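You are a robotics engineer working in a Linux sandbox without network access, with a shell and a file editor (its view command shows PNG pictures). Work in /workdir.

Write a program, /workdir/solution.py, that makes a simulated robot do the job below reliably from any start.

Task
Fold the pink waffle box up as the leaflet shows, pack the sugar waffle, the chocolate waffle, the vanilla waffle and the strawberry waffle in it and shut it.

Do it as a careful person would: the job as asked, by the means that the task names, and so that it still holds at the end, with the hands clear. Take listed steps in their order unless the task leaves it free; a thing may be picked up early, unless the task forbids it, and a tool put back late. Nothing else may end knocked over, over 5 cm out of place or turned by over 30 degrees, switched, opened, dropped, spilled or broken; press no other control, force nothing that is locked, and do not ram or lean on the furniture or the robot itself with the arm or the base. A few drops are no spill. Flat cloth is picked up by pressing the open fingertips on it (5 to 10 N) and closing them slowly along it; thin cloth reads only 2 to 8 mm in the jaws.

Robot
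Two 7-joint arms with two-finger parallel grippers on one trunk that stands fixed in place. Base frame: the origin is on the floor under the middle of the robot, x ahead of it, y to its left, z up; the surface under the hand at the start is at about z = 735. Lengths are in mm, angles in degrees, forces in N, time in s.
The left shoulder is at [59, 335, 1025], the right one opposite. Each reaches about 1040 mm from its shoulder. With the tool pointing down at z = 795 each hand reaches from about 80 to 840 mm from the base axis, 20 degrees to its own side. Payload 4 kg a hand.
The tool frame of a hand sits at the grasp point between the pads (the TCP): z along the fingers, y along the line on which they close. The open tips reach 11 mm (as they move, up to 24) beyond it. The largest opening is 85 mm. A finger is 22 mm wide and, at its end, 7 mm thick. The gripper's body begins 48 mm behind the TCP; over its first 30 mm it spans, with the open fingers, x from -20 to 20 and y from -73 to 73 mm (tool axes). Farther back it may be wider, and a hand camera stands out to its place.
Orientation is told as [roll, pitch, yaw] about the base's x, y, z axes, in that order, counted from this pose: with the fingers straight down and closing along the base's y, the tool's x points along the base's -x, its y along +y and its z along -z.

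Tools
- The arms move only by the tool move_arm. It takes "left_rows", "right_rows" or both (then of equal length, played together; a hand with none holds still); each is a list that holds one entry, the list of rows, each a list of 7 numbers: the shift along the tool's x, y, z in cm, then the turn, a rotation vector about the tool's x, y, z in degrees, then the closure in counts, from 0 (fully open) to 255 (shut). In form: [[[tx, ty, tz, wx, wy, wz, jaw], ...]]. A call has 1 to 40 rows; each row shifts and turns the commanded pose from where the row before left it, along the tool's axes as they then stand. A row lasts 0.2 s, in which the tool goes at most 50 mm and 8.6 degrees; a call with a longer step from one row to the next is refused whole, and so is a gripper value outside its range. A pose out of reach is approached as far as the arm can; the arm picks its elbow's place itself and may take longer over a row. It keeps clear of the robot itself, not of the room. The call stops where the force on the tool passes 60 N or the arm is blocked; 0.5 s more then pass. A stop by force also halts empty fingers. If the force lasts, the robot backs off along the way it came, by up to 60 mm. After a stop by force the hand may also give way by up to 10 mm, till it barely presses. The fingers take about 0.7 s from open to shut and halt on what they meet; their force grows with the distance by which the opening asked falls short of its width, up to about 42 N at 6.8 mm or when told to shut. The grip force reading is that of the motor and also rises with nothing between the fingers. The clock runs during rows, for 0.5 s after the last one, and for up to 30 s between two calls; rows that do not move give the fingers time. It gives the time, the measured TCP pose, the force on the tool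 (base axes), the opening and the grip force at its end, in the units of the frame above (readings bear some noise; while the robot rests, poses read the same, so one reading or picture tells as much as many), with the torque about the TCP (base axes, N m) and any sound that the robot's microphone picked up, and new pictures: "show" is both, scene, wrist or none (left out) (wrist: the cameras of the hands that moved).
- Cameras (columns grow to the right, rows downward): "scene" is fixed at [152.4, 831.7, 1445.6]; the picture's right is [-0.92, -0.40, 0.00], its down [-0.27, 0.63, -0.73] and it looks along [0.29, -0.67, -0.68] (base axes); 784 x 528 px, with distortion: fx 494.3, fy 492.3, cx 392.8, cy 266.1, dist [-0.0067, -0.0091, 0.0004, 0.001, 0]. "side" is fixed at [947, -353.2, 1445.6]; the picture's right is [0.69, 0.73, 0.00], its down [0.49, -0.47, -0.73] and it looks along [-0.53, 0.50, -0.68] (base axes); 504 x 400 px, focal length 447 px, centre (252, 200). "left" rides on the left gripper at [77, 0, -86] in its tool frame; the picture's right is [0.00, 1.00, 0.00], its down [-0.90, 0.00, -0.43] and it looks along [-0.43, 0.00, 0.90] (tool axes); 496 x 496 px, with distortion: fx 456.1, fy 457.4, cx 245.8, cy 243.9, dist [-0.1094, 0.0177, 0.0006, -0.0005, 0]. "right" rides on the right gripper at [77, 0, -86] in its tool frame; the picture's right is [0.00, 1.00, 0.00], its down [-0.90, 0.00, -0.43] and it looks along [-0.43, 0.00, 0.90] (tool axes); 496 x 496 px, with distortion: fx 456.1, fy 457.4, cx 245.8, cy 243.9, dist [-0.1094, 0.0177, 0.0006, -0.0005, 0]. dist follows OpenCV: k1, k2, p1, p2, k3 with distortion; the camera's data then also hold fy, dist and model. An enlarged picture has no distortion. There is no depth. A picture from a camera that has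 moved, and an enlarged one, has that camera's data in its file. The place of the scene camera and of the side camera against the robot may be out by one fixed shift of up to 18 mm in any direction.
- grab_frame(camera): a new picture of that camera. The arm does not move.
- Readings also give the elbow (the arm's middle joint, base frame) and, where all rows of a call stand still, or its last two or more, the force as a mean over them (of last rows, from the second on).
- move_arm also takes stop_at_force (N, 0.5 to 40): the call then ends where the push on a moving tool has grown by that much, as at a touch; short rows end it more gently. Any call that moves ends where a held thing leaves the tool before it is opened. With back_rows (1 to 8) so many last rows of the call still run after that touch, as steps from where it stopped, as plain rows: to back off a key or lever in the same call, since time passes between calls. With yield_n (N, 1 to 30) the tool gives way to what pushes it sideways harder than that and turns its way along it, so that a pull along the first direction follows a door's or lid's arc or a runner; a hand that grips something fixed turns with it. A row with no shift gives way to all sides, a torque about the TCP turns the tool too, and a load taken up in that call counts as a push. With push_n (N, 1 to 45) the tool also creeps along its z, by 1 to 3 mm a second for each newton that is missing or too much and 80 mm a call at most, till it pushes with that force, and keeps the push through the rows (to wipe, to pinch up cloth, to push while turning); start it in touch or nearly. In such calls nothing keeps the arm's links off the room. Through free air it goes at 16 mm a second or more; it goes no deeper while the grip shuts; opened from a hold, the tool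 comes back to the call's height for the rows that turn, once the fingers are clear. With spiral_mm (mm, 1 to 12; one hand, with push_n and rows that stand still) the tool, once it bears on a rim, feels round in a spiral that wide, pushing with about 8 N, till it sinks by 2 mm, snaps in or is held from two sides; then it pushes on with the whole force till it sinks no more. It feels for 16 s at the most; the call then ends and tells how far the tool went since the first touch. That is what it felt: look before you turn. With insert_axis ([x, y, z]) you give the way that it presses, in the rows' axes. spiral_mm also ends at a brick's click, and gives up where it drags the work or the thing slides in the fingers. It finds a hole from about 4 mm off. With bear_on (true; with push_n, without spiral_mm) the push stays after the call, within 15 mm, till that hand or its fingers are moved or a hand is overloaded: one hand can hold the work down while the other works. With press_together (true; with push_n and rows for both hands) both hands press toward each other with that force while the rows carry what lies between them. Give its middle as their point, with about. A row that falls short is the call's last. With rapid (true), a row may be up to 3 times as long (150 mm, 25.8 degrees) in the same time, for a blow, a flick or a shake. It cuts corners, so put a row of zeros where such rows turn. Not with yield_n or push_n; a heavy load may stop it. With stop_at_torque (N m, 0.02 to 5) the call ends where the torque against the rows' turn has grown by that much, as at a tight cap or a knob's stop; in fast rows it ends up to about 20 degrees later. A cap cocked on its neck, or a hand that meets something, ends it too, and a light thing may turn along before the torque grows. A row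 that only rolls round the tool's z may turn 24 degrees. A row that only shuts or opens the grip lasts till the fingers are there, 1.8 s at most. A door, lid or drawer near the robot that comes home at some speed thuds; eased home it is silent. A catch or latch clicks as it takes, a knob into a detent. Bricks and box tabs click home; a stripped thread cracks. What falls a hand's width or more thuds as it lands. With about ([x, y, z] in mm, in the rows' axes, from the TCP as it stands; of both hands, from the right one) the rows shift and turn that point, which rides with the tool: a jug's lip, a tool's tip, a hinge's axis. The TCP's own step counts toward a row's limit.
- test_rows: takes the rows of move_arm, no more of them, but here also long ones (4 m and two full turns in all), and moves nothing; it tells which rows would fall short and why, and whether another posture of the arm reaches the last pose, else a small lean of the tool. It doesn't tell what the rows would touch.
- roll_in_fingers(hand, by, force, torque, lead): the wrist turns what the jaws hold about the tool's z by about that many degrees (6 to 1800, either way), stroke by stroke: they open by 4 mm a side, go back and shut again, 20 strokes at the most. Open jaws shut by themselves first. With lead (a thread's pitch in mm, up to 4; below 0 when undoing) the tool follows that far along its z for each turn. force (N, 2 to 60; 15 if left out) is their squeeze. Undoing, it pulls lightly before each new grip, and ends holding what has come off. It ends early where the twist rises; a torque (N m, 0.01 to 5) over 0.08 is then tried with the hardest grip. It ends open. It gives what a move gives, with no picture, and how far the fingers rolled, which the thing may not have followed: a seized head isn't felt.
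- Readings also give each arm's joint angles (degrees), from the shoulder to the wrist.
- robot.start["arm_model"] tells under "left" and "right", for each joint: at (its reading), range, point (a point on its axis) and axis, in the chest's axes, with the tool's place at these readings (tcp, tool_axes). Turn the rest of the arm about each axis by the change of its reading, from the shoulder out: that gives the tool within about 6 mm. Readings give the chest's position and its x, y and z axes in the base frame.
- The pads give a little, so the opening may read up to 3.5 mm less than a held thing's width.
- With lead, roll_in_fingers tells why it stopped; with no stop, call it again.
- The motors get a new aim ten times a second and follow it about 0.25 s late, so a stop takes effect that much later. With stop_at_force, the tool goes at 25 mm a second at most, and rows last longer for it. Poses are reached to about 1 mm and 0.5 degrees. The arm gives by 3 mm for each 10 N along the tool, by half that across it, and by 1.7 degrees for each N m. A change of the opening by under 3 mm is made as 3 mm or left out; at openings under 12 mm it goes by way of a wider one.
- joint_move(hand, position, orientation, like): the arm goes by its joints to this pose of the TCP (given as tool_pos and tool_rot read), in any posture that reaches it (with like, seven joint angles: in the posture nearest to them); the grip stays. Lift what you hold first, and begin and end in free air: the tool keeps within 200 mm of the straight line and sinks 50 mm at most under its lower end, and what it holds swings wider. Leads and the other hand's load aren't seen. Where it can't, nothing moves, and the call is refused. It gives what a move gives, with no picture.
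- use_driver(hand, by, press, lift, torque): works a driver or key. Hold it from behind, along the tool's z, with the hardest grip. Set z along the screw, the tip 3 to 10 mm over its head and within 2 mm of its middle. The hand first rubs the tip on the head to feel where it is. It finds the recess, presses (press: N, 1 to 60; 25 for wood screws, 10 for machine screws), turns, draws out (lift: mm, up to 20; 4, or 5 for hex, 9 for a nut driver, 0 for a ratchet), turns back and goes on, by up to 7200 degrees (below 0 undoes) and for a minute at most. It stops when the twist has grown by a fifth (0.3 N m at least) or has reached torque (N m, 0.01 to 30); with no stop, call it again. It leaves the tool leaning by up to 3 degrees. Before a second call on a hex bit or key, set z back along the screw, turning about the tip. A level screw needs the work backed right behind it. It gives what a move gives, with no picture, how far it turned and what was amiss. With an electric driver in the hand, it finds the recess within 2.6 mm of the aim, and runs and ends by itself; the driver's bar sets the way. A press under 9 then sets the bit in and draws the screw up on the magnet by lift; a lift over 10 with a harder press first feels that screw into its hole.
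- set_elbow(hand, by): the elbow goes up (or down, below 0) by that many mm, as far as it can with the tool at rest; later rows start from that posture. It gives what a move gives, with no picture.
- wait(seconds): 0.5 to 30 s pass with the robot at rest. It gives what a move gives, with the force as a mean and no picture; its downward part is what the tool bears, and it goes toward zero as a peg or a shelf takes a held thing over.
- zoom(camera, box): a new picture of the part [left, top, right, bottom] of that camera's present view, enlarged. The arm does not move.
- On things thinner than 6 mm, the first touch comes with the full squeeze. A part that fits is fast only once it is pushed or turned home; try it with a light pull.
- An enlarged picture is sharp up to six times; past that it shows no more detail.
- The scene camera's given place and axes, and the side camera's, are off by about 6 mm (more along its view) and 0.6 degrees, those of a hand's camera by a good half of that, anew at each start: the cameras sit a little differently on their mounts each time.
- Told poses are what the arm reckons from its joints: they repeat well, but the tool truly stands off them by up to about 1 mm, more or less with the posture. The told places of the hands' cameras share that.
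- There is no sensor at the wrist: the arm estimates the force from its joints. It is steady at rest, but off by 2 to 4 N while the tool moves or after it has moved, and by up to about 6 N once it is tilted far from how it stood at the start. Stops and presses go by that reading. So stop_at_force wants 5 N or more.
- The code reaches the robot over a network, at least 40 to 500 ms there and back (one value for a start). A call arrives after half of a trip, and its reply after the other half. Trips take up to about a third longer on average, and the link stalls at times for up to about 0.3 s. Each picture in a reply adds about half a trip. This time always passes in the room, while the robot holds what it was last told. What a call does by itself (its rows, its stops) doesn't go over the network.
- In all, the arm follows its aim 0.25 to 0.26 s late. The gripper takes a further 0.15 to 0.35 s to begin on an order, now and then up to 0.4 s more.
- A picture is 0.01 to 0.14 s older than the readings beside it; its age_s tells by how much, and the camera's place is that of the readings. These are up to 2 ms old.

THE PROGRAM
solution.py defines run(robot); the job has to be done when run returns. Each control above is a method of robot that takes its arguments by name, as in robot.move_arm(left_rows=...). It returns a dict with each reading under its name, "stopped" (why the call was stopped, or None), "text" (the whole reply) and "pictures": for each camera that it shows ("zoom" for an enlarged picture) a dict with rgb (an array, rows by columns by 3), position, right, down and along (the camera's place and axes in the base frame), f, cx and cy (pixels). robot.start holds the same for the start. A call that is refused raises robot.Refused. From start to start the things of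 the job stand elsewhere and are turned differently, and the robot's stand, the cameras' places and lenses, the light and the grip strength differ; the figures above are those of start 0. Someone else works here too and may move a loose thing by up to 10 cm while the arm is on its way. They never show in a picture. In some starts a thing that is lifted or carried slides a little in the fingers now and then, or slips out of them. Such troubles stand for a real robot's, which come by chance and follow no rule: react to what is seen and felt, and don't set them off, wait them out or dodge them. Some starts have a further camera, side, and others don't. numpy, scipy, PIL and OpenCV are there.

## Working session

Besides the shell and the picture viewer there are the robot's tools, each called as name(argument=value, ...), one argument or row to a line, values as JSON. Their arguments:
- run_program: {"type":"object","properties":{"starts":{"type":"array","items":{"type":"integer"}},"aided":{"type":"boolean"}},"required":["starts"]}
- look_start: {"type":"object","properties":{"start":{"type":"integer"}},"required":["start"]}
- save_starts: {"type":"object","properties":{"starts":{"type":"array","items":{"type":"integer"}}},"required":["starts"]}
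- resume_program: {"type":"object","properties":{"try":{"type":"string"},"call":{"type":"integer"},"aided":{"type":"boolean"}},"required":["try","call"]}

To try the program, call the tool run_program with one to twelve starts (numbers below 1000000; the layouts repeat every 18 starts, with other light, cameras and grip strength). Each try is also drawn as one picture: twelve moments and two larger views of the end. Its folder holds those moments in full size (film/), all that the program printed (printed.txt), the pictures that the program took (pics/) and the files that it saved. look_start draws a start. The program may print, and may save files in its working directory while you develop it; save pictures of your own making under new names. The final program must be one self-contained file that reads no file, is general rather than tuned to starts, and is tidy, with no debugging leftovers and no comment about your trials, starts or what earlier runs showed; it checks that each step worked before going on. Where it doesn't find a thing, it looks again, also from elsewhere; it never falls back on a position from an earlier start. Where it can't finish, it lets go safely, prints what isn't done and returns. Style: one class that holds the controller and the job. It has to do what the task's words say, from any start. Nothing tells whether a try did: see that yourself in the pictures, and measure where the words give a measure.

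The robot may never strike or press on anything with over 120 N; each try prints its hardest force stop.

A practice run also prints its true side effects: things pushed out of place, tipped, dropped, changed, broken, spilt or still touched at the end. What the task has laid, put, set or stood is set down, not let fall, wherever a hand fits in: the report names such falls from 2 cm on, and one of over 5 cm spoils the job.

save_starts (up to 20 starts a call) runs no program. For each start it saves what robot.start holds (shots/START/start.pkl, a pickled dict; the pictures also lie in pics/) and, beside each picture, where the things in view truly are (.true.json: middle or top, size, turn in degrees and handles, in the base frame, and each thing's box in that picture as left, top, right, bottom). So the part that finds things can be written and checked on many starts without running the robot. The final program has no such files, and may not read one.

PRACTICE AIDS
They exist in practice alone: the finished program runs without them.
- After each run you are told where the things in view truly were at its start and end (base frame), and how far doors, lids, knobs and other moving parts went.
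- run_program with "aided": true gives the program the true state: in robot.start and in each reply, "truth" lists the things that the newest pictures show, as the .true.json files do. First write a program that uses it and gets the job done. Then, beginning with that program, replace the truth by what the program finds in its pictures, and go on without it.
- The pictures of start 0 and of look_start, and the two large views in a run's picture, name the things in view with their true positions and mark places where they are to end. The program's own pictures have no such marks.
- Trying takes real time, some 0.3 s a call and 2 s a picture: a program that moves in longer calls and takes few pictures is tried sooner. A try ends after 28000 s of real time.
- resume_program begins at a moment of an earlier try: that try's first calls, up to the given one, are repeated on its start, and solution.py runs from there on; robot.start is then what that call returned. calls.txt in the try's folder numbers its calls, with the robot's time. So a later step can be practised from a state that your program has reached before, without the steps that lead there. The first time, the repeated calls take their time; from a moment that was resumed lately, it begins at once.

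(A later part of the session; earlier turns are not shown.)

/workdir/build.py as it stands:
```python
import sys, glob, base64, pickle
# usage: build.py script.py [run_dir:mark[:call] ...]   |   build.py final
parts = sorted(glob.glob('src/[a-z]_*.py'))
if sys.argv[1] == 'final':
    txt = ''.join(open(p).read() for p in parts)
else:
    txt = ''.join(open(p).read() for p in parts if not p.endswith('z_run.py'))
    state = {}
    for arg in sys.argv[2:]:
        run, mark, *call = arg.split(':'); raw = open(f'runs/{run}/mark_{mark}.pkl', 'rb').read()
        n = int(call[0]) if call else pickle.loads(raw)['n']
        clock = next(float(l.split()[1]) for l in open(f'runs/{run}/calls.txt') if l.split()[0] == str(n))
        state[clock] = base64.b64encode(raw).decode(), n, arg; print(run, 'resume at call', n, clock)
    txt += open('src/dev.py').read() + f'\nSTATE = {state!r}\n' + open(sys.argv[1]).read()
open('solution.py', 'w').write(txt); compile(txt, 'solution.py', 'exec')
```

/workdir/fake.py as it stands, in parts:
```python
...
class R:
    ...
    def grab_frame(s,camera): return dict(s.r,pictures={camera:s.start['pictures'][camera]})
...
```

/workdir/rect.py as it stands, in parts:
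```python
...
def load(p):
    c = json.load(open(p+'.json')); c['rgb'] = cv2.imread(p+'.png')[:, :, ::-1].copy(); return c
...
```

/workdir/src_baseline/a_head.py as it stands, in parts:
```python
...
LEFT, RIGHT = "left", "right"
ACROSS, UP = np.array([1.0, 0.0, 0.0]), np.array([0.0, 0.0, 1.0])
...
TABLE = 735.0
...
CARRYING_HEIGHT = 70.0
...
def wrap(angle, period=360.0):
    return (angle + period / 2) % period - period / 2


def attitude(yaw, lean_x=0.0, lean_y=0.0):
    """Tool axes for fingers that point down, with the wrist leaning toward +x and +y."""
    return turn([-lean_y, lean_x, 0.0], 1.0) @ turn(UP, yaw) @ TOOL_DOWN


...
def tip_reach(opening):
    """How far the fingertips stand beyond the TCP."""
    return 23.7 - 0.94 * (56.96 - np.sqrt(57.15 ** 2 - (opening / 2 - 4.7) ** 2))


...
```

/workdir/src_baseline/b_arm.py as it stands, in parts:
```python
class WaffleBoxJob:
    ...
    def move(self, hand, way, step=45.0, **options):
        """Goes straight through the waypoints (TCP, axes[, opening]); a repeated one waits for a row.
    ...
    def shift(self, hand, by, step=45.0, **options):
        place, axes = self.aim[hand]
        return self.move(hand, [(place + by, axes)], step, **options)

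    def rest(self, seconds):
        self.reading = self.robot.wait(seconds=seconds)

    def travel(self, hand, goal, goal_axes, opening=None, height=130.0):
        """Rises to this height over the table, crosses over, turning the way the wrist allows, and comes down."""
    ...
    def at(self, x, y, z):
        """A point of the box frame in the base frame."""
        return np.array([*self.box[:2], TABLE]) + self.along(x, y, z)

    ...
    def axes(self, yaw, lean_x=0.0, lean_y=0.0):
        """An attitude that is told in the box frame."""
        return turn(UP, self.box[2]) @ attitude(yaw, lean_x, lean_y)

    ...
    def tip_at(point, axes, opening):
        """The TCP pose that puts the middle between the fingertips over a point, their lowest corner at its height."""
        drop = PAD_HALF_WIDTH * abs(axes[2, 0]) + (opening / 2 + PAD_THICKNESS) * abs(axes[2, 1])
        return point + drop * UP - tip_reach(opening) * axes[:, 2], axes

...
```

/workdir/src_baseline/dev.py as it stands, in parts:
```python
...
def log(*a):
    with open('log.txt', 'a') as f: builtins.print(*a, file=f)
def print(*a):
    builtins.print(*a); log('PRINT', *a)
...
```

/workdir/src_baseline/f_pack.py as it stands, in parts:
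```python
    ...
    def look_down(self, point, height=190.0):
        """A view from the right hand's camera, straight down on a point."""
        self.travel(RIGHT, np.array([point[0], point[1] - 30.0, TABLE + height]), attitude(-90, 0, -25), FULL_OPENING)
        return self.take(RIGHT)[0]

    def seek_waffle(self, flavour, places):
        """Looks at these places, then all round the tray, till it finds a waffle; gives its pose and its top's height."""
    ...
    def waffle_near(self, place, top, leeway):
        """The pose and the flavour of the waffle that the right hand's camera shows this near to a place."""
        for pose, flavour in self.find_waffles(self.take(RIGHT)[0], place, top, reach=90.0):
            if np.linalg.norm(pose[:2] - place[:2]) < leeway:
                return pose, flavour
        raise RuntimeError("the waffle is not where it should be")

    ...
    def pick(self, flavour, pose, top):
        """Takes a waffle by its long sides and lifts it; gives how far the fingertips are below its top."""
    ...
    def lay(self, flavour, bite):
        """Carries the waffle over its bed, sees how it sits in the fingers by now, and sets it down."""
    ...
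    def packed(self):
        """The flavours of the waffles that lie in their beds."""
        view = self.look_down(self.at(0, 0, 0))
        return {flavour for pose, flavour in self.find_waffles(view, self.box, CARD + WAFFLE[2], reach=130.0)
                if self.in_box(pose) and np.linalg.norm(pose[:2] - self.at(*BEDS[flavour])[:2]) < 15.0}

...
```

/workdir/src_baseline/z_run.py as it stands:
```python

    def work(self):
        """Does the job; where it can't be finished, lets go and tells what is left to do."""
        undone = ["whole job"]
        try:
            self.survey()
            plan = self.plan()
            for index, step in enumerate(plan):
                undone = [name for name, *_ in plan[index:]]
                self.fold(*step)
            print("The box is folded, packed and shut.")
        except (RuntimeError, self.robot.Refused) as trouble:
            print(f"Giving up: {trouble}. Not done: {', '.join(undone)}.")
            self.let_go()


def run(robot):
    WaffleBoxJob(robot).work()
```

```bash
cd /workdir; cat off.py t9.py t16.py; grep MOUNTS runs/046_*/log.txt | cut -c1-330
```

```text
import pickle, glob, numpy as np
txt=''.join(open(p).read() for p in sorted(glob.glob('/workdir/src/[a-z]_*.py')) if 'z_run' not in p)
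exec(txt)
np.set_printoptions(precision=1, suppress=True, linewidth=220)
class Fake:
    def __init__(s,k): s.start=pickle.load(open(f'/workdir/shots/{k}/start.pkl','rb'))
def job(k):
    j=WaffleBoxJob(Fake(k)); j.arms=j.robot.start['arm_model']; return j
def chain(j,h,q):
    tcp,ax,pts,d=j.kinematics(h,np.array(q,float)); return np.array([pts[1],pts[3],pts[5],tcp-100*ax[:,2],tcp])
def segd(a,b,c,d):
    t=np.linspace(0,1,41)[:,None]; P=a+t*(b-a); Q=c+t*(d-c); return np.linalg.norm(P[:,None]-Q[None],axis=2).min()
def table(j,ql,qr):
    L=chain(j,LEFT,ql); R=chain(j,RIGHT,qr)
    return np.array([[segd(L[i],L[i+1],R[k],R[k+1]) for k in range(4)] for i in range(4)]),L,R
def shot(path):
    d=pickle.load(open(path,'rb')); V=[]
    for v in d['views']:
        K=v['lens']; rgb=cv2.imdecode(v['png'],1)
        V.append(make_view(v['camera'],dict(rgb=rgb,f=K[0,0],fy=K[1,1],cx=K[0,2],cy=K[1,2],position=v['position'],right=v['axes'][0],down=v['axes'][1],along=v['axes'][2])))
    d['V']=V; return d
def restore(j,d):
    j.box=d['box'].copy(); j.angles=dict(d['angles']); j.mounts={k:v.copy() for k,v in d['mounts'].items()}
def draw(j,v,reach=3.):
    im=v['rgb'][...,::-1].copy(); m=j.box_mask(v); cs,_=cv2.findContours(m,cv2.RETR_LIST,cv2.CHAIN_APPROX_NONE); cv2.drawContours(im,cs,-1,(0,255,0),1)
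    for p in j.outline_matches(v,reach)[3]: cv2.circle(im,tuple(np.round(p).astype(int)),1,(255,0,0),-1)
    return im
def tile(ims,n=4,size=(496,496)):
    ims=[cv2.copyMakeBorder(i[:size[1],:size[0]],0,max(0,size[1]-i.shape[0]),0,max(0,size[0]-i.shape[1]),0) for i in ims]
    while len(ims)%n: ims.append(0*ims[0])
    return np.vstack([np.hstack(ims[i:i+n]) for i in range(0,len(ims),n)])
from off import *
import sys
d=shot(sys.argv[1]); j=job(0); restore(j,d)
ims=[]
for v in d['V']:
    sc=[]
    for a in np.arange(56,105,4.):
        j.angles['lid']=a; m=j.box_mask(v).astype(bool); area=(np.linalg.norm(v["position"] - j.at(0, 0, 0)) / v["lens"][0, 0]) ** 2
        sc.append(min(area,1.5)*(int(v['pink'][m].sum())-int(v['wood'][m].sum())))
    print(v['camera'], (np.array(sc)-sc[-4]).astype(int))
for a in (93.,80.):
    j.angles['lid']=a
    for v in d['V']:
        im=draw(j,v)
        if v['camera']=='scene': im=im[:496,144:640]
        ims.append(im)
cv2.imwrite('/tmp/a.png',tile(ims,len(ims)//2))
from off import *
import re
from multiprocessing import Pool
def one(a):
    run,n=a; d=shot(f'{run}/shot_{n:04d}.pkl'); j=job(0); restore(j,d); out=[]
    for fix in (0,1):
        restore(j,d)
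        if fix: j.angles.update({'far wall':89.5,'near wall':89.5,'front wall':89.5,'rim':84.,'inner wall':95.,'far wing':90.,'near wing':90.,'far front ear':89.,'near front ear':89.,'far back ear':88.,'near back ear':88.})
        j.scan_crease(d['V'],'lid'); s=j.angles['lid']
        j.locate_box(d['V'],['back wall','lid']); out.append(f"scan {s:.0f} bwa {j.angles['back wall']:.0f} lid {j.angles['lid']:.0f} err {j.box-d['true_box']}")
    return run[5:]+f' {n} '+' | '.join(out)
if __name__=='__main__':
    A=[]
    for run in sorted(glob.glob('runs/037_*')+glob.glob('runs/044_*')):
        A+=[(run,int(m)) for m in re.findall(r'^== #(\d+) lid .*bwa',open(run+'/log.txt').read(),re.M) if run!='runs/037_start115']
    for l in Pool(4).map(one,A): print(l)
runs/046_start1013/log.txt:MOUNTS {'scene': [-7.08, 8.3, -1.72, -0.41, -0.18, -0.66], 'right': [-0.46, 1.77, 6.27, -0.23, -0.16, 0.11], 'left': [3.12, 4.21, -3.36, 0.17, 0.29, -0.5], 'side': [0.68, 0.9, 16.19, -0.13, -0.14, 0.2]}
runs/046_start1014/log.txt:MOUNTS {'scene': [4.0, 1.03, 13.14, 0.32, 0.0, 0.32], 'right': [-1.63, 0.92, 2.5, 0.02, -0.04, 0.06], 'left': [-0.87, 0.98, -5.44, 0.05, -0.34, -0.12], 'side': [-3.23, 7.63, 5.86, 0.02, -0.6, 0.31]}
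runs/046_start1015/log.txt:MOUNTS {'scene': [0.53, 15.14, 10.97, -0.44, 0.53, 0.22], 'right': [-3.34, 0.84, -2.76, -0.04, 0.05, 0.0], 'left': [2.09, -1.17, -6.13, -0.03, 0.39, -0.57], 'side': [2.47, 10.78, 5.85, 0.07, 0.17, -0.27]}
runs/046_start1016/log.txt:MOUNTS {'scene': [-1.0, 12.91, -4.37, -0.33, -0.27, 0.35], 'right': [-0.84, 1.82, -5.68, 0.13, -0.07, -0.3], 'left': [2.0, 3.88, -0.9, 0.16, 0.35, 0.08], 'side': [0.35, 12.27, 16.62, -0.05, -0.07, 0.11]}
runs/046_start1017/log.txt:MOUNTS {'scene': [7.05, 0.08, 7.91, -0.56, -0.37, -0.03], 'right': [3.29, 2.49, -2.69, -0.19, -0.25, 0.03], 'left': [1.49, 4.09, -2.32, 0.14, 0.02, 0.02], 'side': [-6.45, 2.28, 13.91, -0.0, 0.59, 0.05]}
```

```bash
cd /workdir; for d in runs/04[0-46]_start*; do n=$(awk '/MARK back wall/{f=1} /MARK packing/{f=0} f' $d/log.txt 2>/dev/null | grep -c ' r tip'); [ "$n" -gt 0 ] && echo "$d $(grep -o 'grasp(top - bite), [0-9.]*\|opening = 49.5\|4[0-9]\.5)' $d/solution.py | head -1) :: $(awk '/MARK back wall/{f=1} /MARK packing/{f=0} f' $d/log.txt | grep ' r tip' | awk '{ if (match($0, /w(4[5-9]|5[0-3])\.[0-9] g[0-9.]+/)) { s=substr($0,RSTART,RLENGTH); sub(/w[0-9.]+ g/,"",s); printf "%s%s ", s, ($0 ~ /held thing/ ? "!" : "") } }')"; done
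```

```text
runs/044_start108 opening = 49.5 :: 2.8 2.5 2.6 2.5 2.9 5.0 4.2 4.8 4.8 4.9 2.9 2.4 2.4 2.5 3.0 2.9 2.1 2.8 2.5 2.4 
runs/044_start109 opening = 49.5 :: 3.0 2.8 2.5 3.0 3.6 4.0! 14.3! 6.0! 6.0! 3.5 3.0 3.4 3.4 3.2 4.5 4.1 4.4 3.9 3.8 2.1! 1.5! 5.2! 4.7! 3.1 2.5 2.0 2.7 2.6 
runs/044_start110 opening = 49.5 :: 2.3 2.3 2.0 2.0 2.2 16.4 1.4 1.4 1.3 1.2 1.4 3.1 2.5 1.8 1.7 2.2 2.2! 2.5 1.5 2.5 2.2 1.9 
runs/044_start112 opening = 49.5 :: 3.0 2.0 2.4 1.8 2.3 2.8 2.1 1.8 2.0 1.5 14.0 2.7 2.1 2.0 2.5 2.3 17.0 2.2 1.7 1.9 2.4 1.9 
runs/044_start113 opening = 49.5 :: 2.7 2.2 2.4 2.0 1.6! 2.1 1.6 1.5 1.6 1.7 1.9 2.6 2.6 1.6 2.2 1.9 1.9 1.4 1.8 1.6 
runs/044_start114 opening = 49.5 :: 3.1 3.3 2.8 3.3 3.4 2.6! 1.8 0.9 1.9 1.8 1.6 4.4 3.4 3.1 3.2 3.7 4.1 4.5 3.7 4.1 3.6 
runs/044_start115 opening = 49.5 :: 1.9 1.9 2.5 1.9 2.0 2.2 2.4 1.8 2.1 1.8 3.7 3.2 3.0 2.8 2.8 1.9 1.9 2.0 1.5 2.4 
runs/044_start117 opening = 49.5 :: 2.5 2.9 2.4 1.8 2.7 2.6! 2.4 2.5 1.6 2.0 2.5 2.5! 2.6 2.4 2.5 2.2 2.4 3.6 3.4 3.5 3.2 3.2 
runs/044_start118 opening = 49.5 :: 0.1 0.1 15.9 2.3 1.8 2.4 2.0 2.3 2.8 2.3 2.0 1.9 2.7 2.4 2.8 2.2 2.3 2.9 2.4 2.6 2.3 2.2 2.0 
runs/044_start121 opening = 49.5 :: 2.3 2.7 2.4 2.2 2.5 
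runs/044_start122 opening = 49.5 :: 2.6! 3.0 2.4 2.3 2.5 2.8 3.3 2.6 2.7 2.8 3.3 2.3 2.9 1.8 2.4 2.1 2.4 2.3 1.8 1.7 2.0 
runs/046_start1013 opening = 49.5 :: 2.5 2.4 1.6 2.6 3.3 3.8 2.8 2.8 0.1! 0.4 1.1! 3.4 3.0 3.3 2.8 2.9 7.8 3.2 2.1 0.0! 3.3 2.0 2.8 2.3 2.0 
runs/046_start1014 opening = 49.5 :: 2.4 2.0 2.4 1.4! 3.0 2.0 1.9 2.0 2.0 2.3 3.9! 2.0 1.7 1.8 2.3 1.2 2.2 0.1! 1.3! 1.4 1.6 1.6 1.4 1.4 
runs/046_start1015 opening = 49.5 :: 2.7 2.3 1.8 2.3 2.4 3.0 1.9 1.8 1.4 1.5 2.1 2.6 1.5 1.2 1.5 1.5 2.3 1.9 1.7 2.0 1.7 
runs/046_start1016 opening = 49.5 :: 2.3 1.9 3.0 2.6 3.0 2.2 1.5 2.0 1.8 2.3 2.7 2.3 1.9 2.0 2.7 3.0 1.6 2.0 1.7 2.2 
runs/046_start1017 opening = 49.5 :: 2.3 2.7 2.4 1.9 1.7 6.6! 2.0 1.6 2.1 1.9 3.1 1.9 1.7 1.7 2.0 1.8 2.2! 1.3 1.3 1.3 1.5 1.6 
```

```bash
cd /workdir; cat > t20.py <<'E'
import pickle, glob, re, numpy as np
for run in sorted(glob.glob('runs/0[34]*_start*')):
    try: L=open(run+'/log.txt').read()
    except: continue
    out=[]
    for f in sorted(glob.glob(run+'/shot_*.pkl')):
        n=int(f[-8:-4])
        d=pickle.load(open(f,'rb'))
        if len(d['views'])!=1 or d['views'][0]['camera']!='right': continue
        for k,t in d['truth'].items():
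            if k.endswith(' waffle') and t['centre'][2]>775 and t['n']==d['n']:
                m=[x for x in re.findall(r'^#(\d+) \d+s r tip \[([^\]]*)\].* w([\d.]+) g([\d.]+)',L,re.M) if int(x[0])<n][-1]
                tz=float(m[1].split()[2])
                out.append(f"{k[:2]} bite{t['centre'][2]+10-735-tz:.0f} w{m[2]} g{m[3]}")
    if out: print(run[5:], ' | '.join(out))
E
python3 t20.py
```

```text
031_start14 su bite10 w49.6 g2.9 | su bite5 w49.6 g2.7 | su bite7 w49.6 g3.0
031_start17 su bite11 w48.3 g2.7 | su bite5 w48.3 g2.2 | su bite5 w47.6 g4.0 | su bite6 w48.3 g2.3
031_start4 su bite10 w48.8 g2.5
031_start9 su bite9 w49.6 g3.4 | su bite5 w49.3 g4.3 | su bite4 w49.6 g3.3
032_start13 su bite9 w48.6 g3.1 | ch bite10 w48.6 g3.7 | va bite11 w48.3 g2.1 | st bite9 w49.3 g2.7
032_start6 su bite10 w50.0 g2.7 | ch bite11 w50.0 g3.1 | va bite10 w50.0 g3.1 | st bite8 w50.0 g2.8
037_start108 su bite10 w48.8 g3.0 | ch bite11 w47.2 g5.9 | ch bite6 w48.4 g3.4 | ch bite6 w46.8 g6.0 | ch bite6 w47.2 g5.5 | va bite12 w48.4 g3.0 | st bite9 w47.2 g5.1
037_start111 su bite11 w48.6 g2.8 | ch bite10 w48.6 g2.3 | va bite10 w47.2 g6.5 | st bite10 w48.6 g2.2
037_start115 su bite10 w48.7 g2.6 | ch bite10 w48.7 g3.0 | va bite11 w48.7 g2.7 | st bite11 w47.6 g4.1
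037_start116 su bite8 w48.7 g2.5 | ch bite9 w46.5 g5.2 | ch bite6 w47.9 g2.8 | va bite10 w47.9 g2.9 | st bite10 w46.5 g4.8
037_start119 su bite8 w48.7 g2.5 | ch bite10 w48.3 g2.4 | va bite9 w48.1 g5.1 | st bite10 w47.7 g5.3
037_start120 su bite9 w48.5 g2.2 | ch bite11 w48.8 g2.1 | va bite9 w47.7 g5.0 | st bite10 w48.5 g1.6
037_start123 su bite9 w49.5 g2.7 | ch bite10 w49.5 g2.6 | va bite9 w49.5 g3.2 | st bite8 w49.5 g3.0
037_start124 su bite10 w47.9 g3.4 | ch bite9 w48.5 g3.3 | va bite9 w48.5 g3.2 | st bite9 w47.9 g3.4
044_start108 su bite10 w50.4 g2.6 | ch bite10 w48.4 g4.8 | va bite10 w50.4 g2.4 | st bite11 w50.4 g2.8
044_start109 su bite9 w50.8 g2.5 | ch bite10 w49.9 g3.4 | va bite10 w48.8 g4.4 | st bite10 w50.8 g2.0
044_start110 su bite10 w50.0 g2.0 | ch bite11 w50.4 g1.3 | va bite10 w50.0 g1.8 | st bite10 w50.4 g2.5
044_start112 su bite11 w51.3 g2.4 | ch bite11 w51.3 g1.8 | va bite11 w50.7 g2.0 | st bite10 w51.3 g1.9
044_start113 su bite9 w49.9 g2.4 | ch bite10 w50.8 g1.5 | va bite10 w49.9 g2.6 | st bite10 w50.4 g1.4
044_start114 su bite9 w50.4 g2.8 | ch bite10 w49.9 g1.9 | va bite9 w49.7 g3.1 | st bite9 w49.1 g3.7
044_start115 su bite10 w50.1 g2.5 | ch bite11 w50.4 g1.8 | va bite10 w48.7 g3.0 | st bite12 w50.1 g2.0
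044_start117 su bite10 w50.1 g2.4 | ch bite11 w50.4 g1.6 | va bite10 w50.4 g2.5 | st bite10 w48.9 g3.5
044_start118 su bite11 w50.5 g2.4 | ch bite11 w50.5 g2.0 | va bite10 w50.0 g2.2 | st bite12 w50.5 g2.3
044_start121 su bite10 w50.5 g2.4
044_start122 su bite9 w50.3 g2.3 | ch bite10 w49.6 g2.7 | va bite10 w50.0 g1.8 | st bite11 w50.3 g1.8
046_start1013 su bite8 w50.8 g1.6 | ch bite4 w50.4 g2.8 | va bite10 w50.0 g3.3 | st bite7 w50.8 g2.8
046_start1014 su bite9 w50.5 g2.4 | ch bite9 w50.5 g2.0 | va bite10 w50.8 g1.8 | st bite11 w50.8 g1.6
046_start1015 su bite9 w50.0 g2.3 | ch bite8 w51.1 g1.4 | va bite8 w51.1 g1.2 | st bite8 w50.8 g1.7
046_start1016 su bite11 w50.0 g3.0 | ch bite9 w50.4 g2.0 | va bite11 w50.0 g1.9 | st bite11 w50.4 g2.0
046_start1017 su bite12 w49.9 g2.4 | ch bite5 w50.4 g2.1 | va bite10 w49.9 g1.7 | st bite11 w49.9 g1.3
```

```bash
cd /workdir; python3 t9.py runs/046_start1015/shot_0434.pkl
```

```text
scene [-697 -528 -373 -247 -148  -88  -25    9    0    0    0    0    0]
right [-6620 -5532 -4485 -3462 -2508 -1516  -775  -135     0     0     0     0     0]
left [-291 -196 -121  -53  -31   -4    0    0    0    0    0    0    0]
side [  0  -9 -10  24  30  54  43  39  43   0   0   0   0]
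```

View /tmp/a.png

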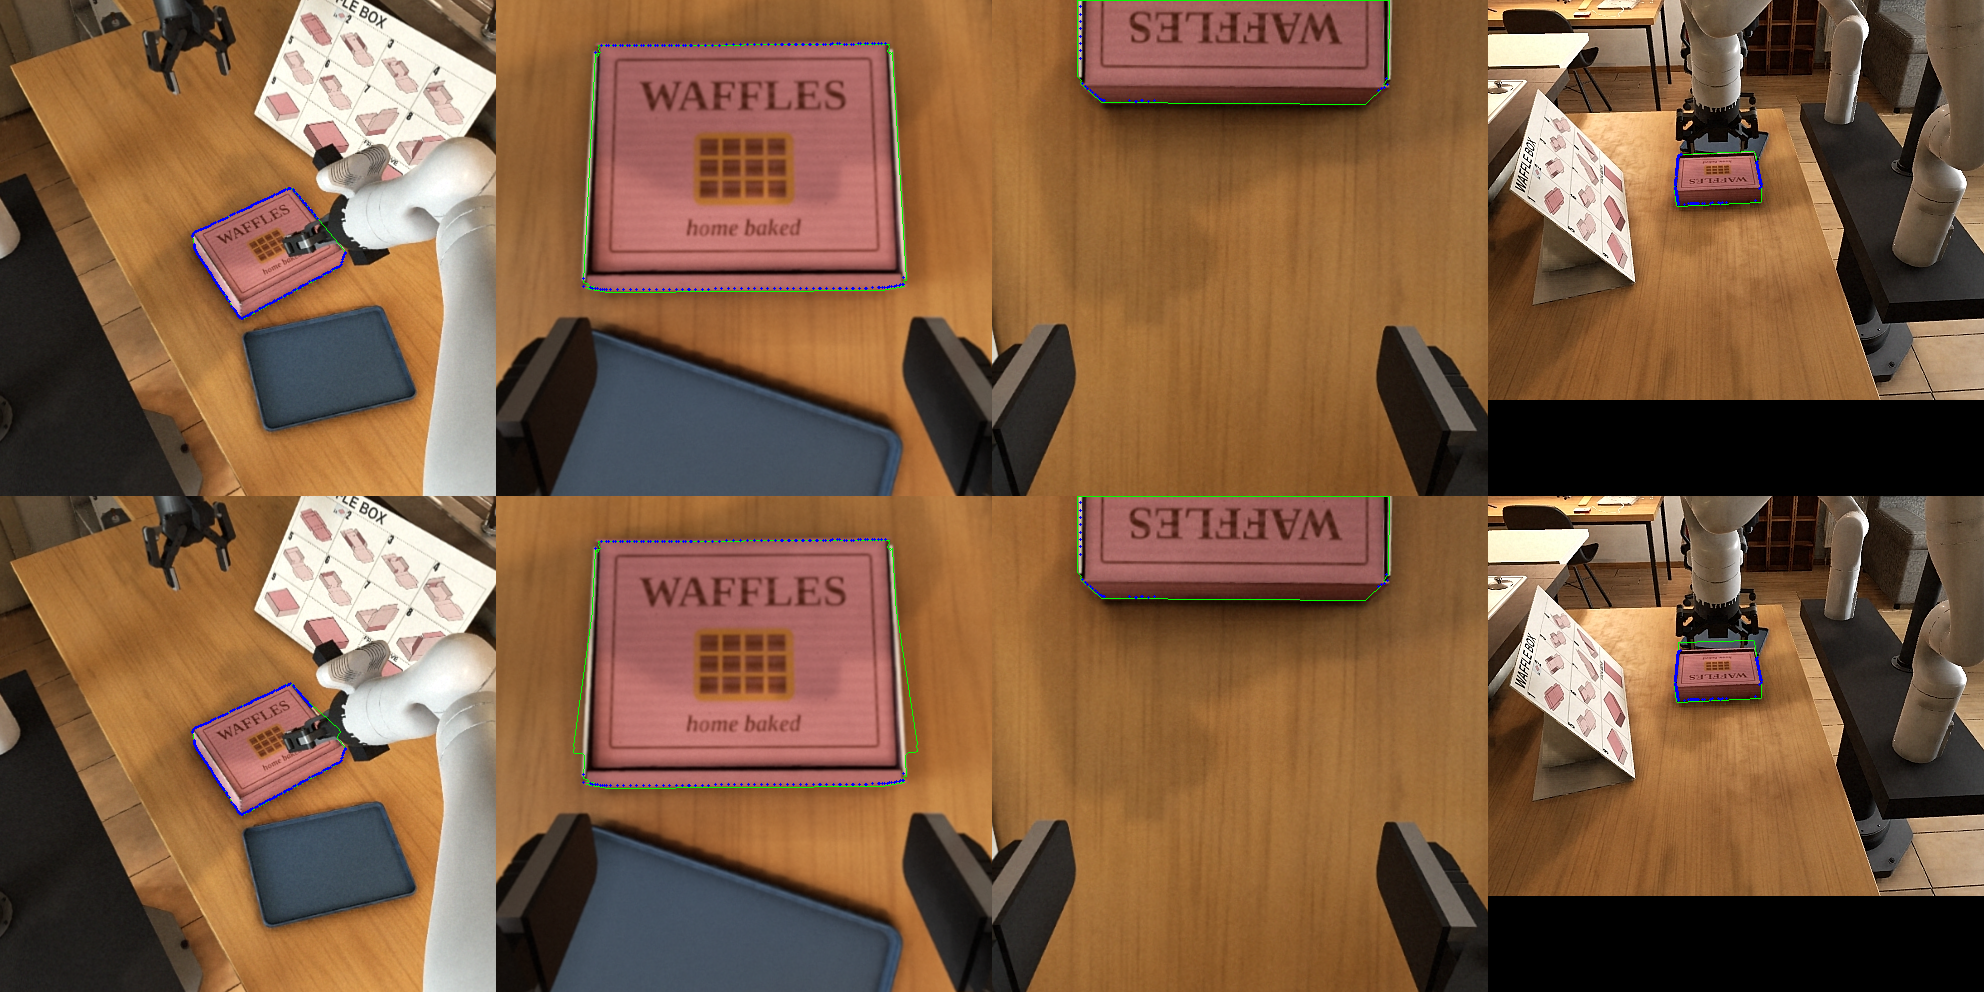

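```bash
cd /workdir; cat > exp_g.py <<'E'
def script(j):
    j.now = 'packing'; T = j.robot.truth
    def bite(fl):
        j.robot.grab_frame(camera=RIGHT); t = T[fl + ' waffle']
        return t['centre'][2] + 10 - (j.pose(RIGHT)[0][2] - tip_reach(50.0))
    for fl, opening, b in (('sugar', 48.0, 15.0), ('chocolate', 46.0, 15.0), ('vanilla', 43.0, 15.0), ('strawberry', 38.0, 15.0)):
        pose, top = j.seek_waffle(fl, [])
        grasp = lambda tips, dy=0: j.tip_at(np.array([pose[0], pose[1] + dy, TABLE + tips]), attitude(-45 + wrap(pose[2] + 45, 180)), 50.0)
        j.travel(RIGHT, *grasp(top + 45.0), 64.0, height=70.0)
        pose, _ = j.waffle_near(pose, top, 25.0)
        j.move(RIGHT, [grasp(top + 8.0)])
        j.move(RIGHT, [grasp(top - b)], step=4.0, stop_at_force=8.0)
        j.move(RIGHT, [(*j.aim[RIGHT], 56.0)])
        j.move(RIGHT, [(*j.aim[RIGHT], opening)])
        for _ in range(3):
            j.rest(0.5); log('   REST', j.reading['right_width'], j.reading['right_gripper_force'])
        j.carrying = True
        j.move(RIGHT, [grasp(45.0)], step=20.0); log('BITE', fl, opening, bite(fl))
        for k in range(4):
            ok = j.move(RIGHT, [grasp(45.0, 30), grasp(45.0, -30), grasp(45.0)], step=8.0); log('BITE', fl, opening, bite(fl))
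        j.move(RIGHT, [grasp(top - b)], step=4.0, stop_at_force=8.0)
        j.move(RIGHT, [(*j.aim[RIGHT], 62.0)]); j.carrying = False
        j.shift(RIGHT, 70 * UP)
    j.look_down(j.tray, 150.0)
E
python3 build.py exp_g.py 046_start1013:back_wall
```

```text
046_start1013 resume at call 295 498.8
```

resume_program(
  try="046_start1013",
  call=295,
  aided=true,
)

```text
start 1013: the program ran to its end; ended at 646 s after 98 calls; force stops 0; side effects: none; picture: runs/047_start1013/film.png
truly, at the start (base frame, mm): pink waffle box middle [349.0, 253.0, 736.0], turned -7.0 degrees; sugar waffle middle [437.0, -159.0, 749.0], turned 56.0 degrees; pink waffle box inside top [350.0, 255.0, 737.0], turned -7.0 degrees; chocolate waffle middle [376.0, -114.0, 749.0], turned 51.0 degrees; vanilla waffle middle [369.0, -251.0, 749.0], turned 53.0 degrees; strawberry waffle middle [308.0, -206.0, 749.0], turned 57.0 degrees; pink waffle box right side middle [479.0, 237.0, 736.0], turned to 0.0 degrees (shut 90.0, open 0.0); waffle tray middle [372.0, -182.0, 741.0], turned -36.0 degrees; pink waffle box right front ear middle [465.0, 126.0, 736.0], turned to -0.0 degrees (shut 90.0, open 0.0); pink waffle box right back ear middle [492.0, 345.0, 736.0], turned to 0.0 degrees (shut 90.0, open 0.0); waffle box leaflet middle [739.0, 102.0, 868.0], turned -87.0 degrees; pink waffle box front wall middle [335.0, 144.0, 736.0], turned to -0.0 degrees (shut 90.0, open 0.0); pink waffle box back wall middle [363.0, 362.0, 736.0], turned to -0.0 degrees (shut 90.0, open 0.0); pink waffle box wall top middle [332.0, 117.0, 736.0], turned to -0.0 degrees (shut 90.0, open 0.0); pink waffle box inner wall middle [329.0, 91.0, 736.0], turned to -0.0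 degrees (shut 90.0, open 0.0); pink waffle box right lid wing middle [497.0, 455.0, 736.0], turned to 0.0 degrees (shut 90.0, open 0.0)
truly, at the end (base frame, mm): pink waffle box middle [494.0, 82.0, 736.0], turned 0.0 degrees; sugar waffle middle [437.0, -159.0, 749.0], turned 56.0 degrees; pink waffle box inside top [494.0, 84.0, 737.0], turned 0.0 degrees; chocolate waffle middle [376.0, -114.0, 749.0], turned 51.0 degrees; vanilla waffle middle [369.0, -250.0, 749.0], turned 53.0 degrees; strawberry waffle middle [309.0, -206.0, 749.0], turned 57.0 degrees; pink waffle box lid flap middle [494.0, 336.0, 882.0], turned to 57.3 degrees (shut 90.0, open 0.0); waffle tray middle [373.0, -182.0, 741.0], turned -36.0 degrees; pink waffle box lid middle [494.0, 272.0, 814.0], turned to -0.4 degrees (shut 90.0, open 0.0); pink waffle box right lid wing middle [596.0, 264.0, 831.0], turned to 89.9 degrees (shut 90.0, open 0.0); pink waffle box left lid wing middle [392.0, 264.0, 831.0], turned to 90.7 degrees (shut 90.0, open 0.0); pink waffle box wall top middle [494.0, -1.0, 785.0], turned to 83.3 degrees (shut 90.0, open 0.0); pink waffle box back wall middle [494.0, 187.0, 751.0], turned to 36.9 degrees (shut 90.0, open 0.0); pink waffle box front wall middle [494.0, -3.0, 761.0], turned to 89.4 degrees (shut 90.0, open 0.0); pink waffle box inner wall middle [494.0, 3.0, 762.0], turned to 95.8 degrees (shut 90.0, open 0.0); pink waffle box right back ear middle [574.0, 167.0, 760.0], turned to 86.5 degrees (shut 90.0, open 0.0)
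truly, parts that move: pink waffle box right side turns from 90 (shut) to 0 (open) degrees: 0 at the start, 0 to 137.9 on the way, 89.7 at the end; pink waffle box right front ear turns from 90 (shut) to 0 (open) degrees: -0 at the start, -4.5 to 145.4 on the way, 89.6 at the end; pink waffle box right back ear turns from 90 (shut) to 0 (open) degrees: 0 at the start, -4.4 to 149.1 on the way, 86.5 at the end; pink waffle box front wall turns from 90 (shut) to 0 (open) degrees: -0 at the start, -0 to 90.8 on the way, 89.4 at the end; pink waffle box back wall turns from 90 (shut) to 0 (open) degrees: -0 at the start, -0.1 to 89.1 on the way, 36.9 at the end; pink waffle box wall top turns from 90 (shut) to 0 (open) degrees: -0 at the start, -0 to 99.6 on the way, 83.3 at the end; pink waffle box inner wall turns from 90 (shut) to 0 (open) degrees: -0 at the start, -0 to 107.5 on the way, 95.8 at the end; pink waffle box right lid wing turns from 90 (shut) to 0 (open) degrees: 0 at the start, 0 to 152.5 on the way, 89.9 at the end
```

```bash
cd /workdir; cut -c1-200 runs/047_start1013/log.txt | sed -e 's/ q \[.*\] gap[0-9]*//' -e 's/lag \[[^]]*\] att \[[^]]*\]//' | grep -v waffles; ls runs/047_start1013/pics | tail -3
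```

```text
#296 501s r tip [-119.9 -289.7  221.5]  F [ 1.5 -0.5 -0.5] w85.0 g0.1 
    waffle box leaflet [555.3 -41.7   0.6] true None
#298 504s r tip [ -56.6 -242.9   73.4]  F [0.2 1.1 0.4] w64.4 g0.0 
#300 505s r tip [ -57.4 -244.    37.1]  F [1.  0.  0.9] w64.4 g0.2 
#301 507s r tip [ -57.2 -243.8   13.4]  F [ 0.8 -0.2  0. ] w64.4 g0.0 
#302 508s r tip [ -57.3 -243.8   11.6]  F [ 0.9 -0.2  0. ] w56.3 g0.0 
#303 510s r tip [ -57.  -243.8   11. ]  F [0.9 0.  0.7] w49.7 g3.5 
   REST 49.7 3.3
   REST 49.7 3.8
   REST 49.7 3.3
#307 514s r tip [ -57.3 -243.6   46.6]  F [ 0.1  1.7 -0.3] w49.7 g3.8 
BITE sugar 48.0 13.37535698893771
#309 518s r tip [ -57.1 -243.1   46.3]  F [0.7 0.2 0.4] w49.7 g3.8 
BITE sugar 48.0 12.675356988937665
#311 522s r tip [ -57.2 -243.1   46.3]  F [ 0.4  0.2 -0.6] w49.7 g3.5 
BITE sugar 48.0 12.675356988937665
#313 526s r tip [ -57.1 -243.6   46.3]  F [ 0.5 -0.5 -0.4] w49.7 g3.2 
BITE sugar 48.0 12.675356988937665
#315 530s r tip [ -57.1 -243.5   46.4]  F [ 0.2 -0.7  0.1] w49.7 g3.4 
BITE sugar 48.0 12.575356988937756
#317 532s r tip [ -57.3 -244.1   11. ]  F [-0.   0.6  3.8] w49.7 g3.9 
#318 534s r tip [ -57.5 -244.    12.7]  F [0.4 0.4 1.7] w62.3 g0.2 
#319 535s r tip [ -56.9 -243.7   83.7]  F [ 0.8 -0.2  0.1] w62.3 g0.0 
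#320 537s r tip [-119.7 -289.6  222.1]  F [ 1.7 -0.6 -0.2] w85.0 g0.0 
#322 540s r tip [-117.1 -197.4   73. ]  F [0.7 0.3 0.6] w64.4 g0.0 
#324 542s r tip [-118.5 -198.8   36.6]  F [-0.1  0.7  0.7] w64.4 g0.0 
#325 543s r tip [-118.  -198.7   13.7]  F [ 0.9  1.4 -0.3] w64.4 g0.1 
#326 544s r tip [-118.  -198.7   11.7]  F [1.  1.4 0. ] w56.3 g0.0 
#327 546s r tip [-118.5 -199.    11. ]  F [-0.2  0.6  2.6] w48.3 g5.4 
   REST 48.3 5.6
   REST 48.3 5.2
   REST 48.3 5.6
#331 550s r tip [-118.3 -198.7   46.3]  F [ 0.3 -0.3 -1.1] w47.9 g4.9 
BITE chocolate 46.0 12.37535698893771
#333 554s r tip [-118.3 -198.8   46.1]  F [ 0.2 -0.5 -0.5] w47.9 g5.1 
BITE chocolate 46.0 12.575356988937756
#335 558s r tip [-118.5 -198.7   46.1]  F [ 1.  -0.6  0.6] w47.9 g5.1 
BITE chocolate 46.0 12.575356988937756
#337 562s r tip [-118.5 -198.6   46. ]  F [-0.   0.5 -1.5] w47.9 g4.8 
BITE chocolate 46.0 12.675356988937665
#339 566s r tip [-118.6 -198.9   46. ]  F [ 0.1  0.1 -0.1] w47.9 g5.1 
BITE chocolate 46.0 12.675356988937665
#341 569s r tip [-117.8 -198.5   14. ]  F [-0.2  1.1  1.7] w47.9 g5.1 touch
#342 570s r tip [-117.9 -198.6   16.8]  F [-0.4  1.   1.3] w61.6 g0.0 
#343 572s r tip [-118.7 -199.1   87.2]  F [ 0.6  0.5 -0.7] w61.9 g0.0 
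#344 574s r tip [-120.7 -291.6  220.5]  F [ 1.1 -0.5 -0.5] w85.0 g0.1 
    waffle tray [ 372.7 -181.3  -36.4] true ([373.0, -182.0], -36.0)
#346 577s r tip [-125.  -335.8   71.6]  F [-0.4  0.5  0.8] w64.4 g0.0 
#348 578s r tip [-125.4 -336.5   34.5]  F [0.4 0.1 0.1] w64.4 g0.0 
#349 580s r tip [-125.6 -336.2   12.1]  F [-0.5  0.2  0.7] w64.4 g0.0 
#350 582s r tip [-125.7 -336.2   10.3]  F [-0.4  0.1  0.8] w56.3 g0.1 
#351 582s r tip [-125.5 -336.     9.5]  F [-0.   0.9  3.1] w47.2 g7.0 
   REST 46.5 8.6
   REST 46.5 8.5
   REST 46.5 8.5
#355 587s r tip [-125.8 -336.4   44.7]  F [ 0.7  0.  -0.5] w45.8 g8.5 
BITE vanilla 43.0 14.575356988937756
#357 591s r tip [-125.2 -336.4   44.6]  F [ 0.7 -0.1 -0.3] w45.8 g8.7 
BITE vanilla 43.0 10.675356988937665
#359 595s r tip [-125.3 -336.6   44.5]  F [ 1.   0.3 -0.9] w45.8 g8.9 
BITE vanilla 43.0 10.775356988937688
#361 599s r tip [-125.4 -336.3   44.7]  F [ 0.2 -0.5  0.4] w45.8 g8.5 
BITE vanilla 43.0 10.575356988937756
#363 603s r tip [-125.7 -336.2   44.5]  F [ 1.2 -0.5 -0.8] w45.8 g8.6 
BITE vanilla 43.0 10.775356988937688
#365 606s r tip [-126.5 -336.4   12.2]  F [ 0.5 -0.1  0.4] w45.8 g9.0 touch
#366 607s r tip [-125.7 -335.8   15.4]  F [ 0.8 -0.2  1.3] w62.3 g0.1 
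#367 608s r tip [-125.7 -336.5   86.1]  F [ 0.5  0.4 -1.4] w62.6 g0.1 
#368 610s r tip [-118.9 -290.2  220.9]  F [ 1.3  0.6 -1.2] w85.0 g0.1 
#370 613s r tip [-184.9 -289.3   71.7]  F [-0.   0.2  1. ] w64.4 g0.0 
#372 614s r tip [-185.  -289.7   35.3]  F [0.2 0.1 0.7] w64.4 g0.1 
#373 616s r tip [-185.2 -290.1   12. ]  F [0.8 0.6 0.9] w64.4 g0.1 
#374 617s r tip [-185.1 -290.1   10.1]  F [0.8 0.5 1.1] w56.3 g0.0 
#375 618s r tip [-185.  -289.8    8.9]  F [1.5 0.4 3.6] w44.8 g12.2 
   REST 43.0 16.1
   REST 44.1 12.8
   REST 44.1 12.7
#379 623s r tip [-184.7 -290.1   44.9]  F [ 0.7  0.9 -1.4] w44.1 g12.7 
BITE strawberry 38.0 14.175356988937665
#381 627s r tip [-184.7 -289.2   44.5]  F [-0.1 -0.4 -0.1] w44.1 g12.6 
BITE strawberry 38.0 13.575356988937756
#383 631s r tip [-184.8 -290.3   44.3]  F [-0.2 -0.3 -0.3] w44.1 g13.0 
BITE strawberry 38.0 13.775356988937688
#385 635s r tip [-184.8 -290.6   43.9]  F [ 0.8 -0.8 -0.4] w44.1 g12.6 
BITE strawberry 38.0 14.175356988937665
#387 639s r tip [-185.  -290.4   43.9]  F [ 0.7 -0.4 -0.3] w44.1 g12.5 
BITE strawberry 38.0 14.175356988937665
#389 641s r tip [-184.9 -290.     8.9]  F [0.7 0.5 3.6] w44.1 g12.7 
#390 643s r tip [-184.8 -290.3   11.4]  F [1.  0.5 0.3] w62.3 g0.0 
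#391 644s r tip [-185.3 -290.2   82. ]  F [ 0.8  0.7 -0.2] w62.3 g0.0 
#392 646s r tip [-119.2 -290.7  140.7]  F [ 1.9 -0.7 -0.8] w85.0 g0.1 
434_right.png
439_right.json
439_right.png
```

```bash
cd /workdir; grep MARK runs/046_start1015/log.txt | tail -3; cat > exp_d.py <<'E'
def script(j):
    j.now = 'packing'
    def drop(fl, x, y, h):
        j.pick(fl, *j.seek_waffle(fl, []))
        j.travel(RIGHT, *j.tip_at(j.at(x, y, h), j.axes(0), 50.0), height=CARRYING_HEIGHT)
        j.move(RIGHT, [(*j.aim[RIGHT], 60.0)]); j.carrying = False; j.rest(1.0)
        j.shift(RIGHT, 50 * UP)
    drop('sugar', 46, 40, 70)
    drop('chocolate', -46, 40, 70)
    j.lay('chocolate', j.pick('chocolate', *j.seek_waffle('chocolate', [j.box[:2]])))
    drop('vanilla', 170, -60, 70)
    j.lay('vanilla', j.pick('vanilla', *j.seek_waffle('vanilla', [j.at(170, -60, 0)[:2]])))
    drop('strawberry', -46, -27, 45)
    log(j.packed())
E
python3 build.py exp_d.py 046_start1015:back_wall
```

```text
@@ MARK flap call 269 clock 497.8
@@ MARK back wall call 293 clock 539.6
@@ MARK packing call 396 clock 685.8
046_start1015 resume at call 293 541.0
```

resume_program(
  try="046_start1015",
  call=293,
  aided=true,
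)

```text
start 1015: the program ran to its end; ended at 705 s after 110 calls; force stops 0; side effects: waffle sugar was dropped, not set down; sugar waffle was let fall 6 cm into its place; strawberry waffle was let fall 3 cm into its place; picture: runs/048_start1015/film.png
truly, at the start (base frame, mm): pink waffle box middle [417.0, 228.0, 736.0], turned 9.0 degrees; sugar waffle middle [411.0, -136.0, 749.0], turned 164.0 degrees; pink waffle box inside top [417.0, 229.0, 737.0], turned 9.0 degrees; chocolate waffle middle [388.0, -208.0, 749.0], turned 159.0 degrees; vanilla waffle middle [520.0, -170.0, 749.0], turned 161.0 degrees; strawberry waffle middle [497.0, -242.0, 749.0], turned 165.0 degrees; waffle tray middle [454.0, -189.0, 741.0], turned 72.0 degrees; pink waffle box front wall middle [434.0, 119.0, 736.0], turned to -0.0 degrees (shut 90.0, open 0.0); pink waffle box wall top middle [438.0, 92.0, 736.0], turned to -0.0 degrees (shut 90.0, open 0.0); pink waffle box inner wall middle [442.0, 66.0, 736.0], turned to -0.0 degrees (shut 90.0, open 0.0); pink waffle box left side middle [288.0, 208.0, 736.0], turned to 0.0 degrees (shut 90.0, open 0.0); pink waffle box right side middle [546.0, 247.0, 736.0], turned to 0.0 degrees (shut 90.0, open 0.0); pink waffle box left front ear middle [305.0, 97.0, 736.0], turned to -0.0 degrees (shut 90.0, open 0.0); pink waffle box back wall middle [400.0, 336.0, 736.0], turned to -0.0 degrees (shut 90.0, open 0.0); pink waffle box right front ear middle [563.0, 137.0, 736.0], turned to -0.0 degrees (shut 90.0, open 0.0); pink waffle box left back ear middle [272.0, 316.0, 736.0], turned to 0.0 degrees (shut 90.0, open 0.0)
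truly, at the end (base frame, mm): pink waffle box middle [482.0, 41.0, 736.0], turned 0.0 degrees; sugar waffle middle [528.0, 83.0, 747.0], turned -179.0 degrees; pink waffle box inside top [482.0, 43.0, 737.0], turned 0.0 degrees; chocolate waffle middle [436.0, 80.0, 747.0], turned -179.0 degrees; vanilla waffle middle [529.0, 15.0, 747.0], turned -179.0 degrees; strawberry waffle middle [436.0, 14.0, 747.0], turned -180.0 degrees; pink waffle box lid flap middle [480.0, 293.0, 883.0], turned to 58.8 degrees (shut 90.0, open 0.0); pink waffle box wall top middle [483.0, -42.0, 785.0], turned to 83.7 degrees (shut 90.0, open 0.0); pink waffle box inner wall middle [483.0, -39.0, 762.0], turned to 95.4 degrees (shut 90.0, open 0.0); pink waffle box lid middle [480.0, 230.0, 815.0], turned to -0.5 degrees (shut 90.0, open 0.0); pink waffle box front wall middle [483.0, -45.0, 761.0], turned to 89.4 degrees (shut 90.0, open 0.0); pink waffle box right lid wing middle [583.0, 223.0, 832.0], turned to 90.3 degrees (shut 90.0, open 0.0); pink waffle box left lid wing middle [379.0, 221.0, 832.0], turned to 91.4 degrees (shut 90.0, open 0.0); pink waffle box right side middle [588.0, 42.0, 761.0], turned to 89.8 degrees (shut 90.0, open 0.0); pink waffle box left side middle [375.0, 40.0, 761.0], turned to 89.0 degrees (shut 90.0, open 0.0); pink waffle box right back ear middle [561.0, 126.0, 760.0], turned to 87.3 degrees (shut 90.0, open 0.0)
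truly, parts that move: pink waffle box front wall turns from 90 (shut) to 0 (open) degrees: -0 at the start, -0 to 90.5 on the way, 89.4 at the end; pink waffle box wall top turns from 90 (shut) to 0 (open) degrees: -0 at the start, -0 to 99.9 on the way, 83.7 at the end; pink waffle box inner wall turns from 90 (shut) to 0 (open) degrees: -0 at the start, -0 to 108.2 on the way, 95.4 at the end; pink waffle box left side turns from 90 (shut) to 0 (open) degrees: 0 at the start, 0 to 139.6 on the way, 89 at the end; pink waffle box right side turns from 90 (shut) to 0 (open) degrees: 0 at the start, 0 to 139.5 on the way, 89.8 at the end; pink waffle box left front ear turns from 90 (shut) to 0 (open) degrees: -0 at the start, -7.9 to 145 on the way, 89.6 at the end; pink waffle box back wall turns from 90 (shut) to 0 (open) degrees: -0 at the start, -0 to 88.9 on the way, 37.4 at the end; pink waffle box right front ear turns from 90 (shut) to 0 (open) degrees: -0 at the start, -7.7 to 146.2 on the way, 89.6 at the end
```

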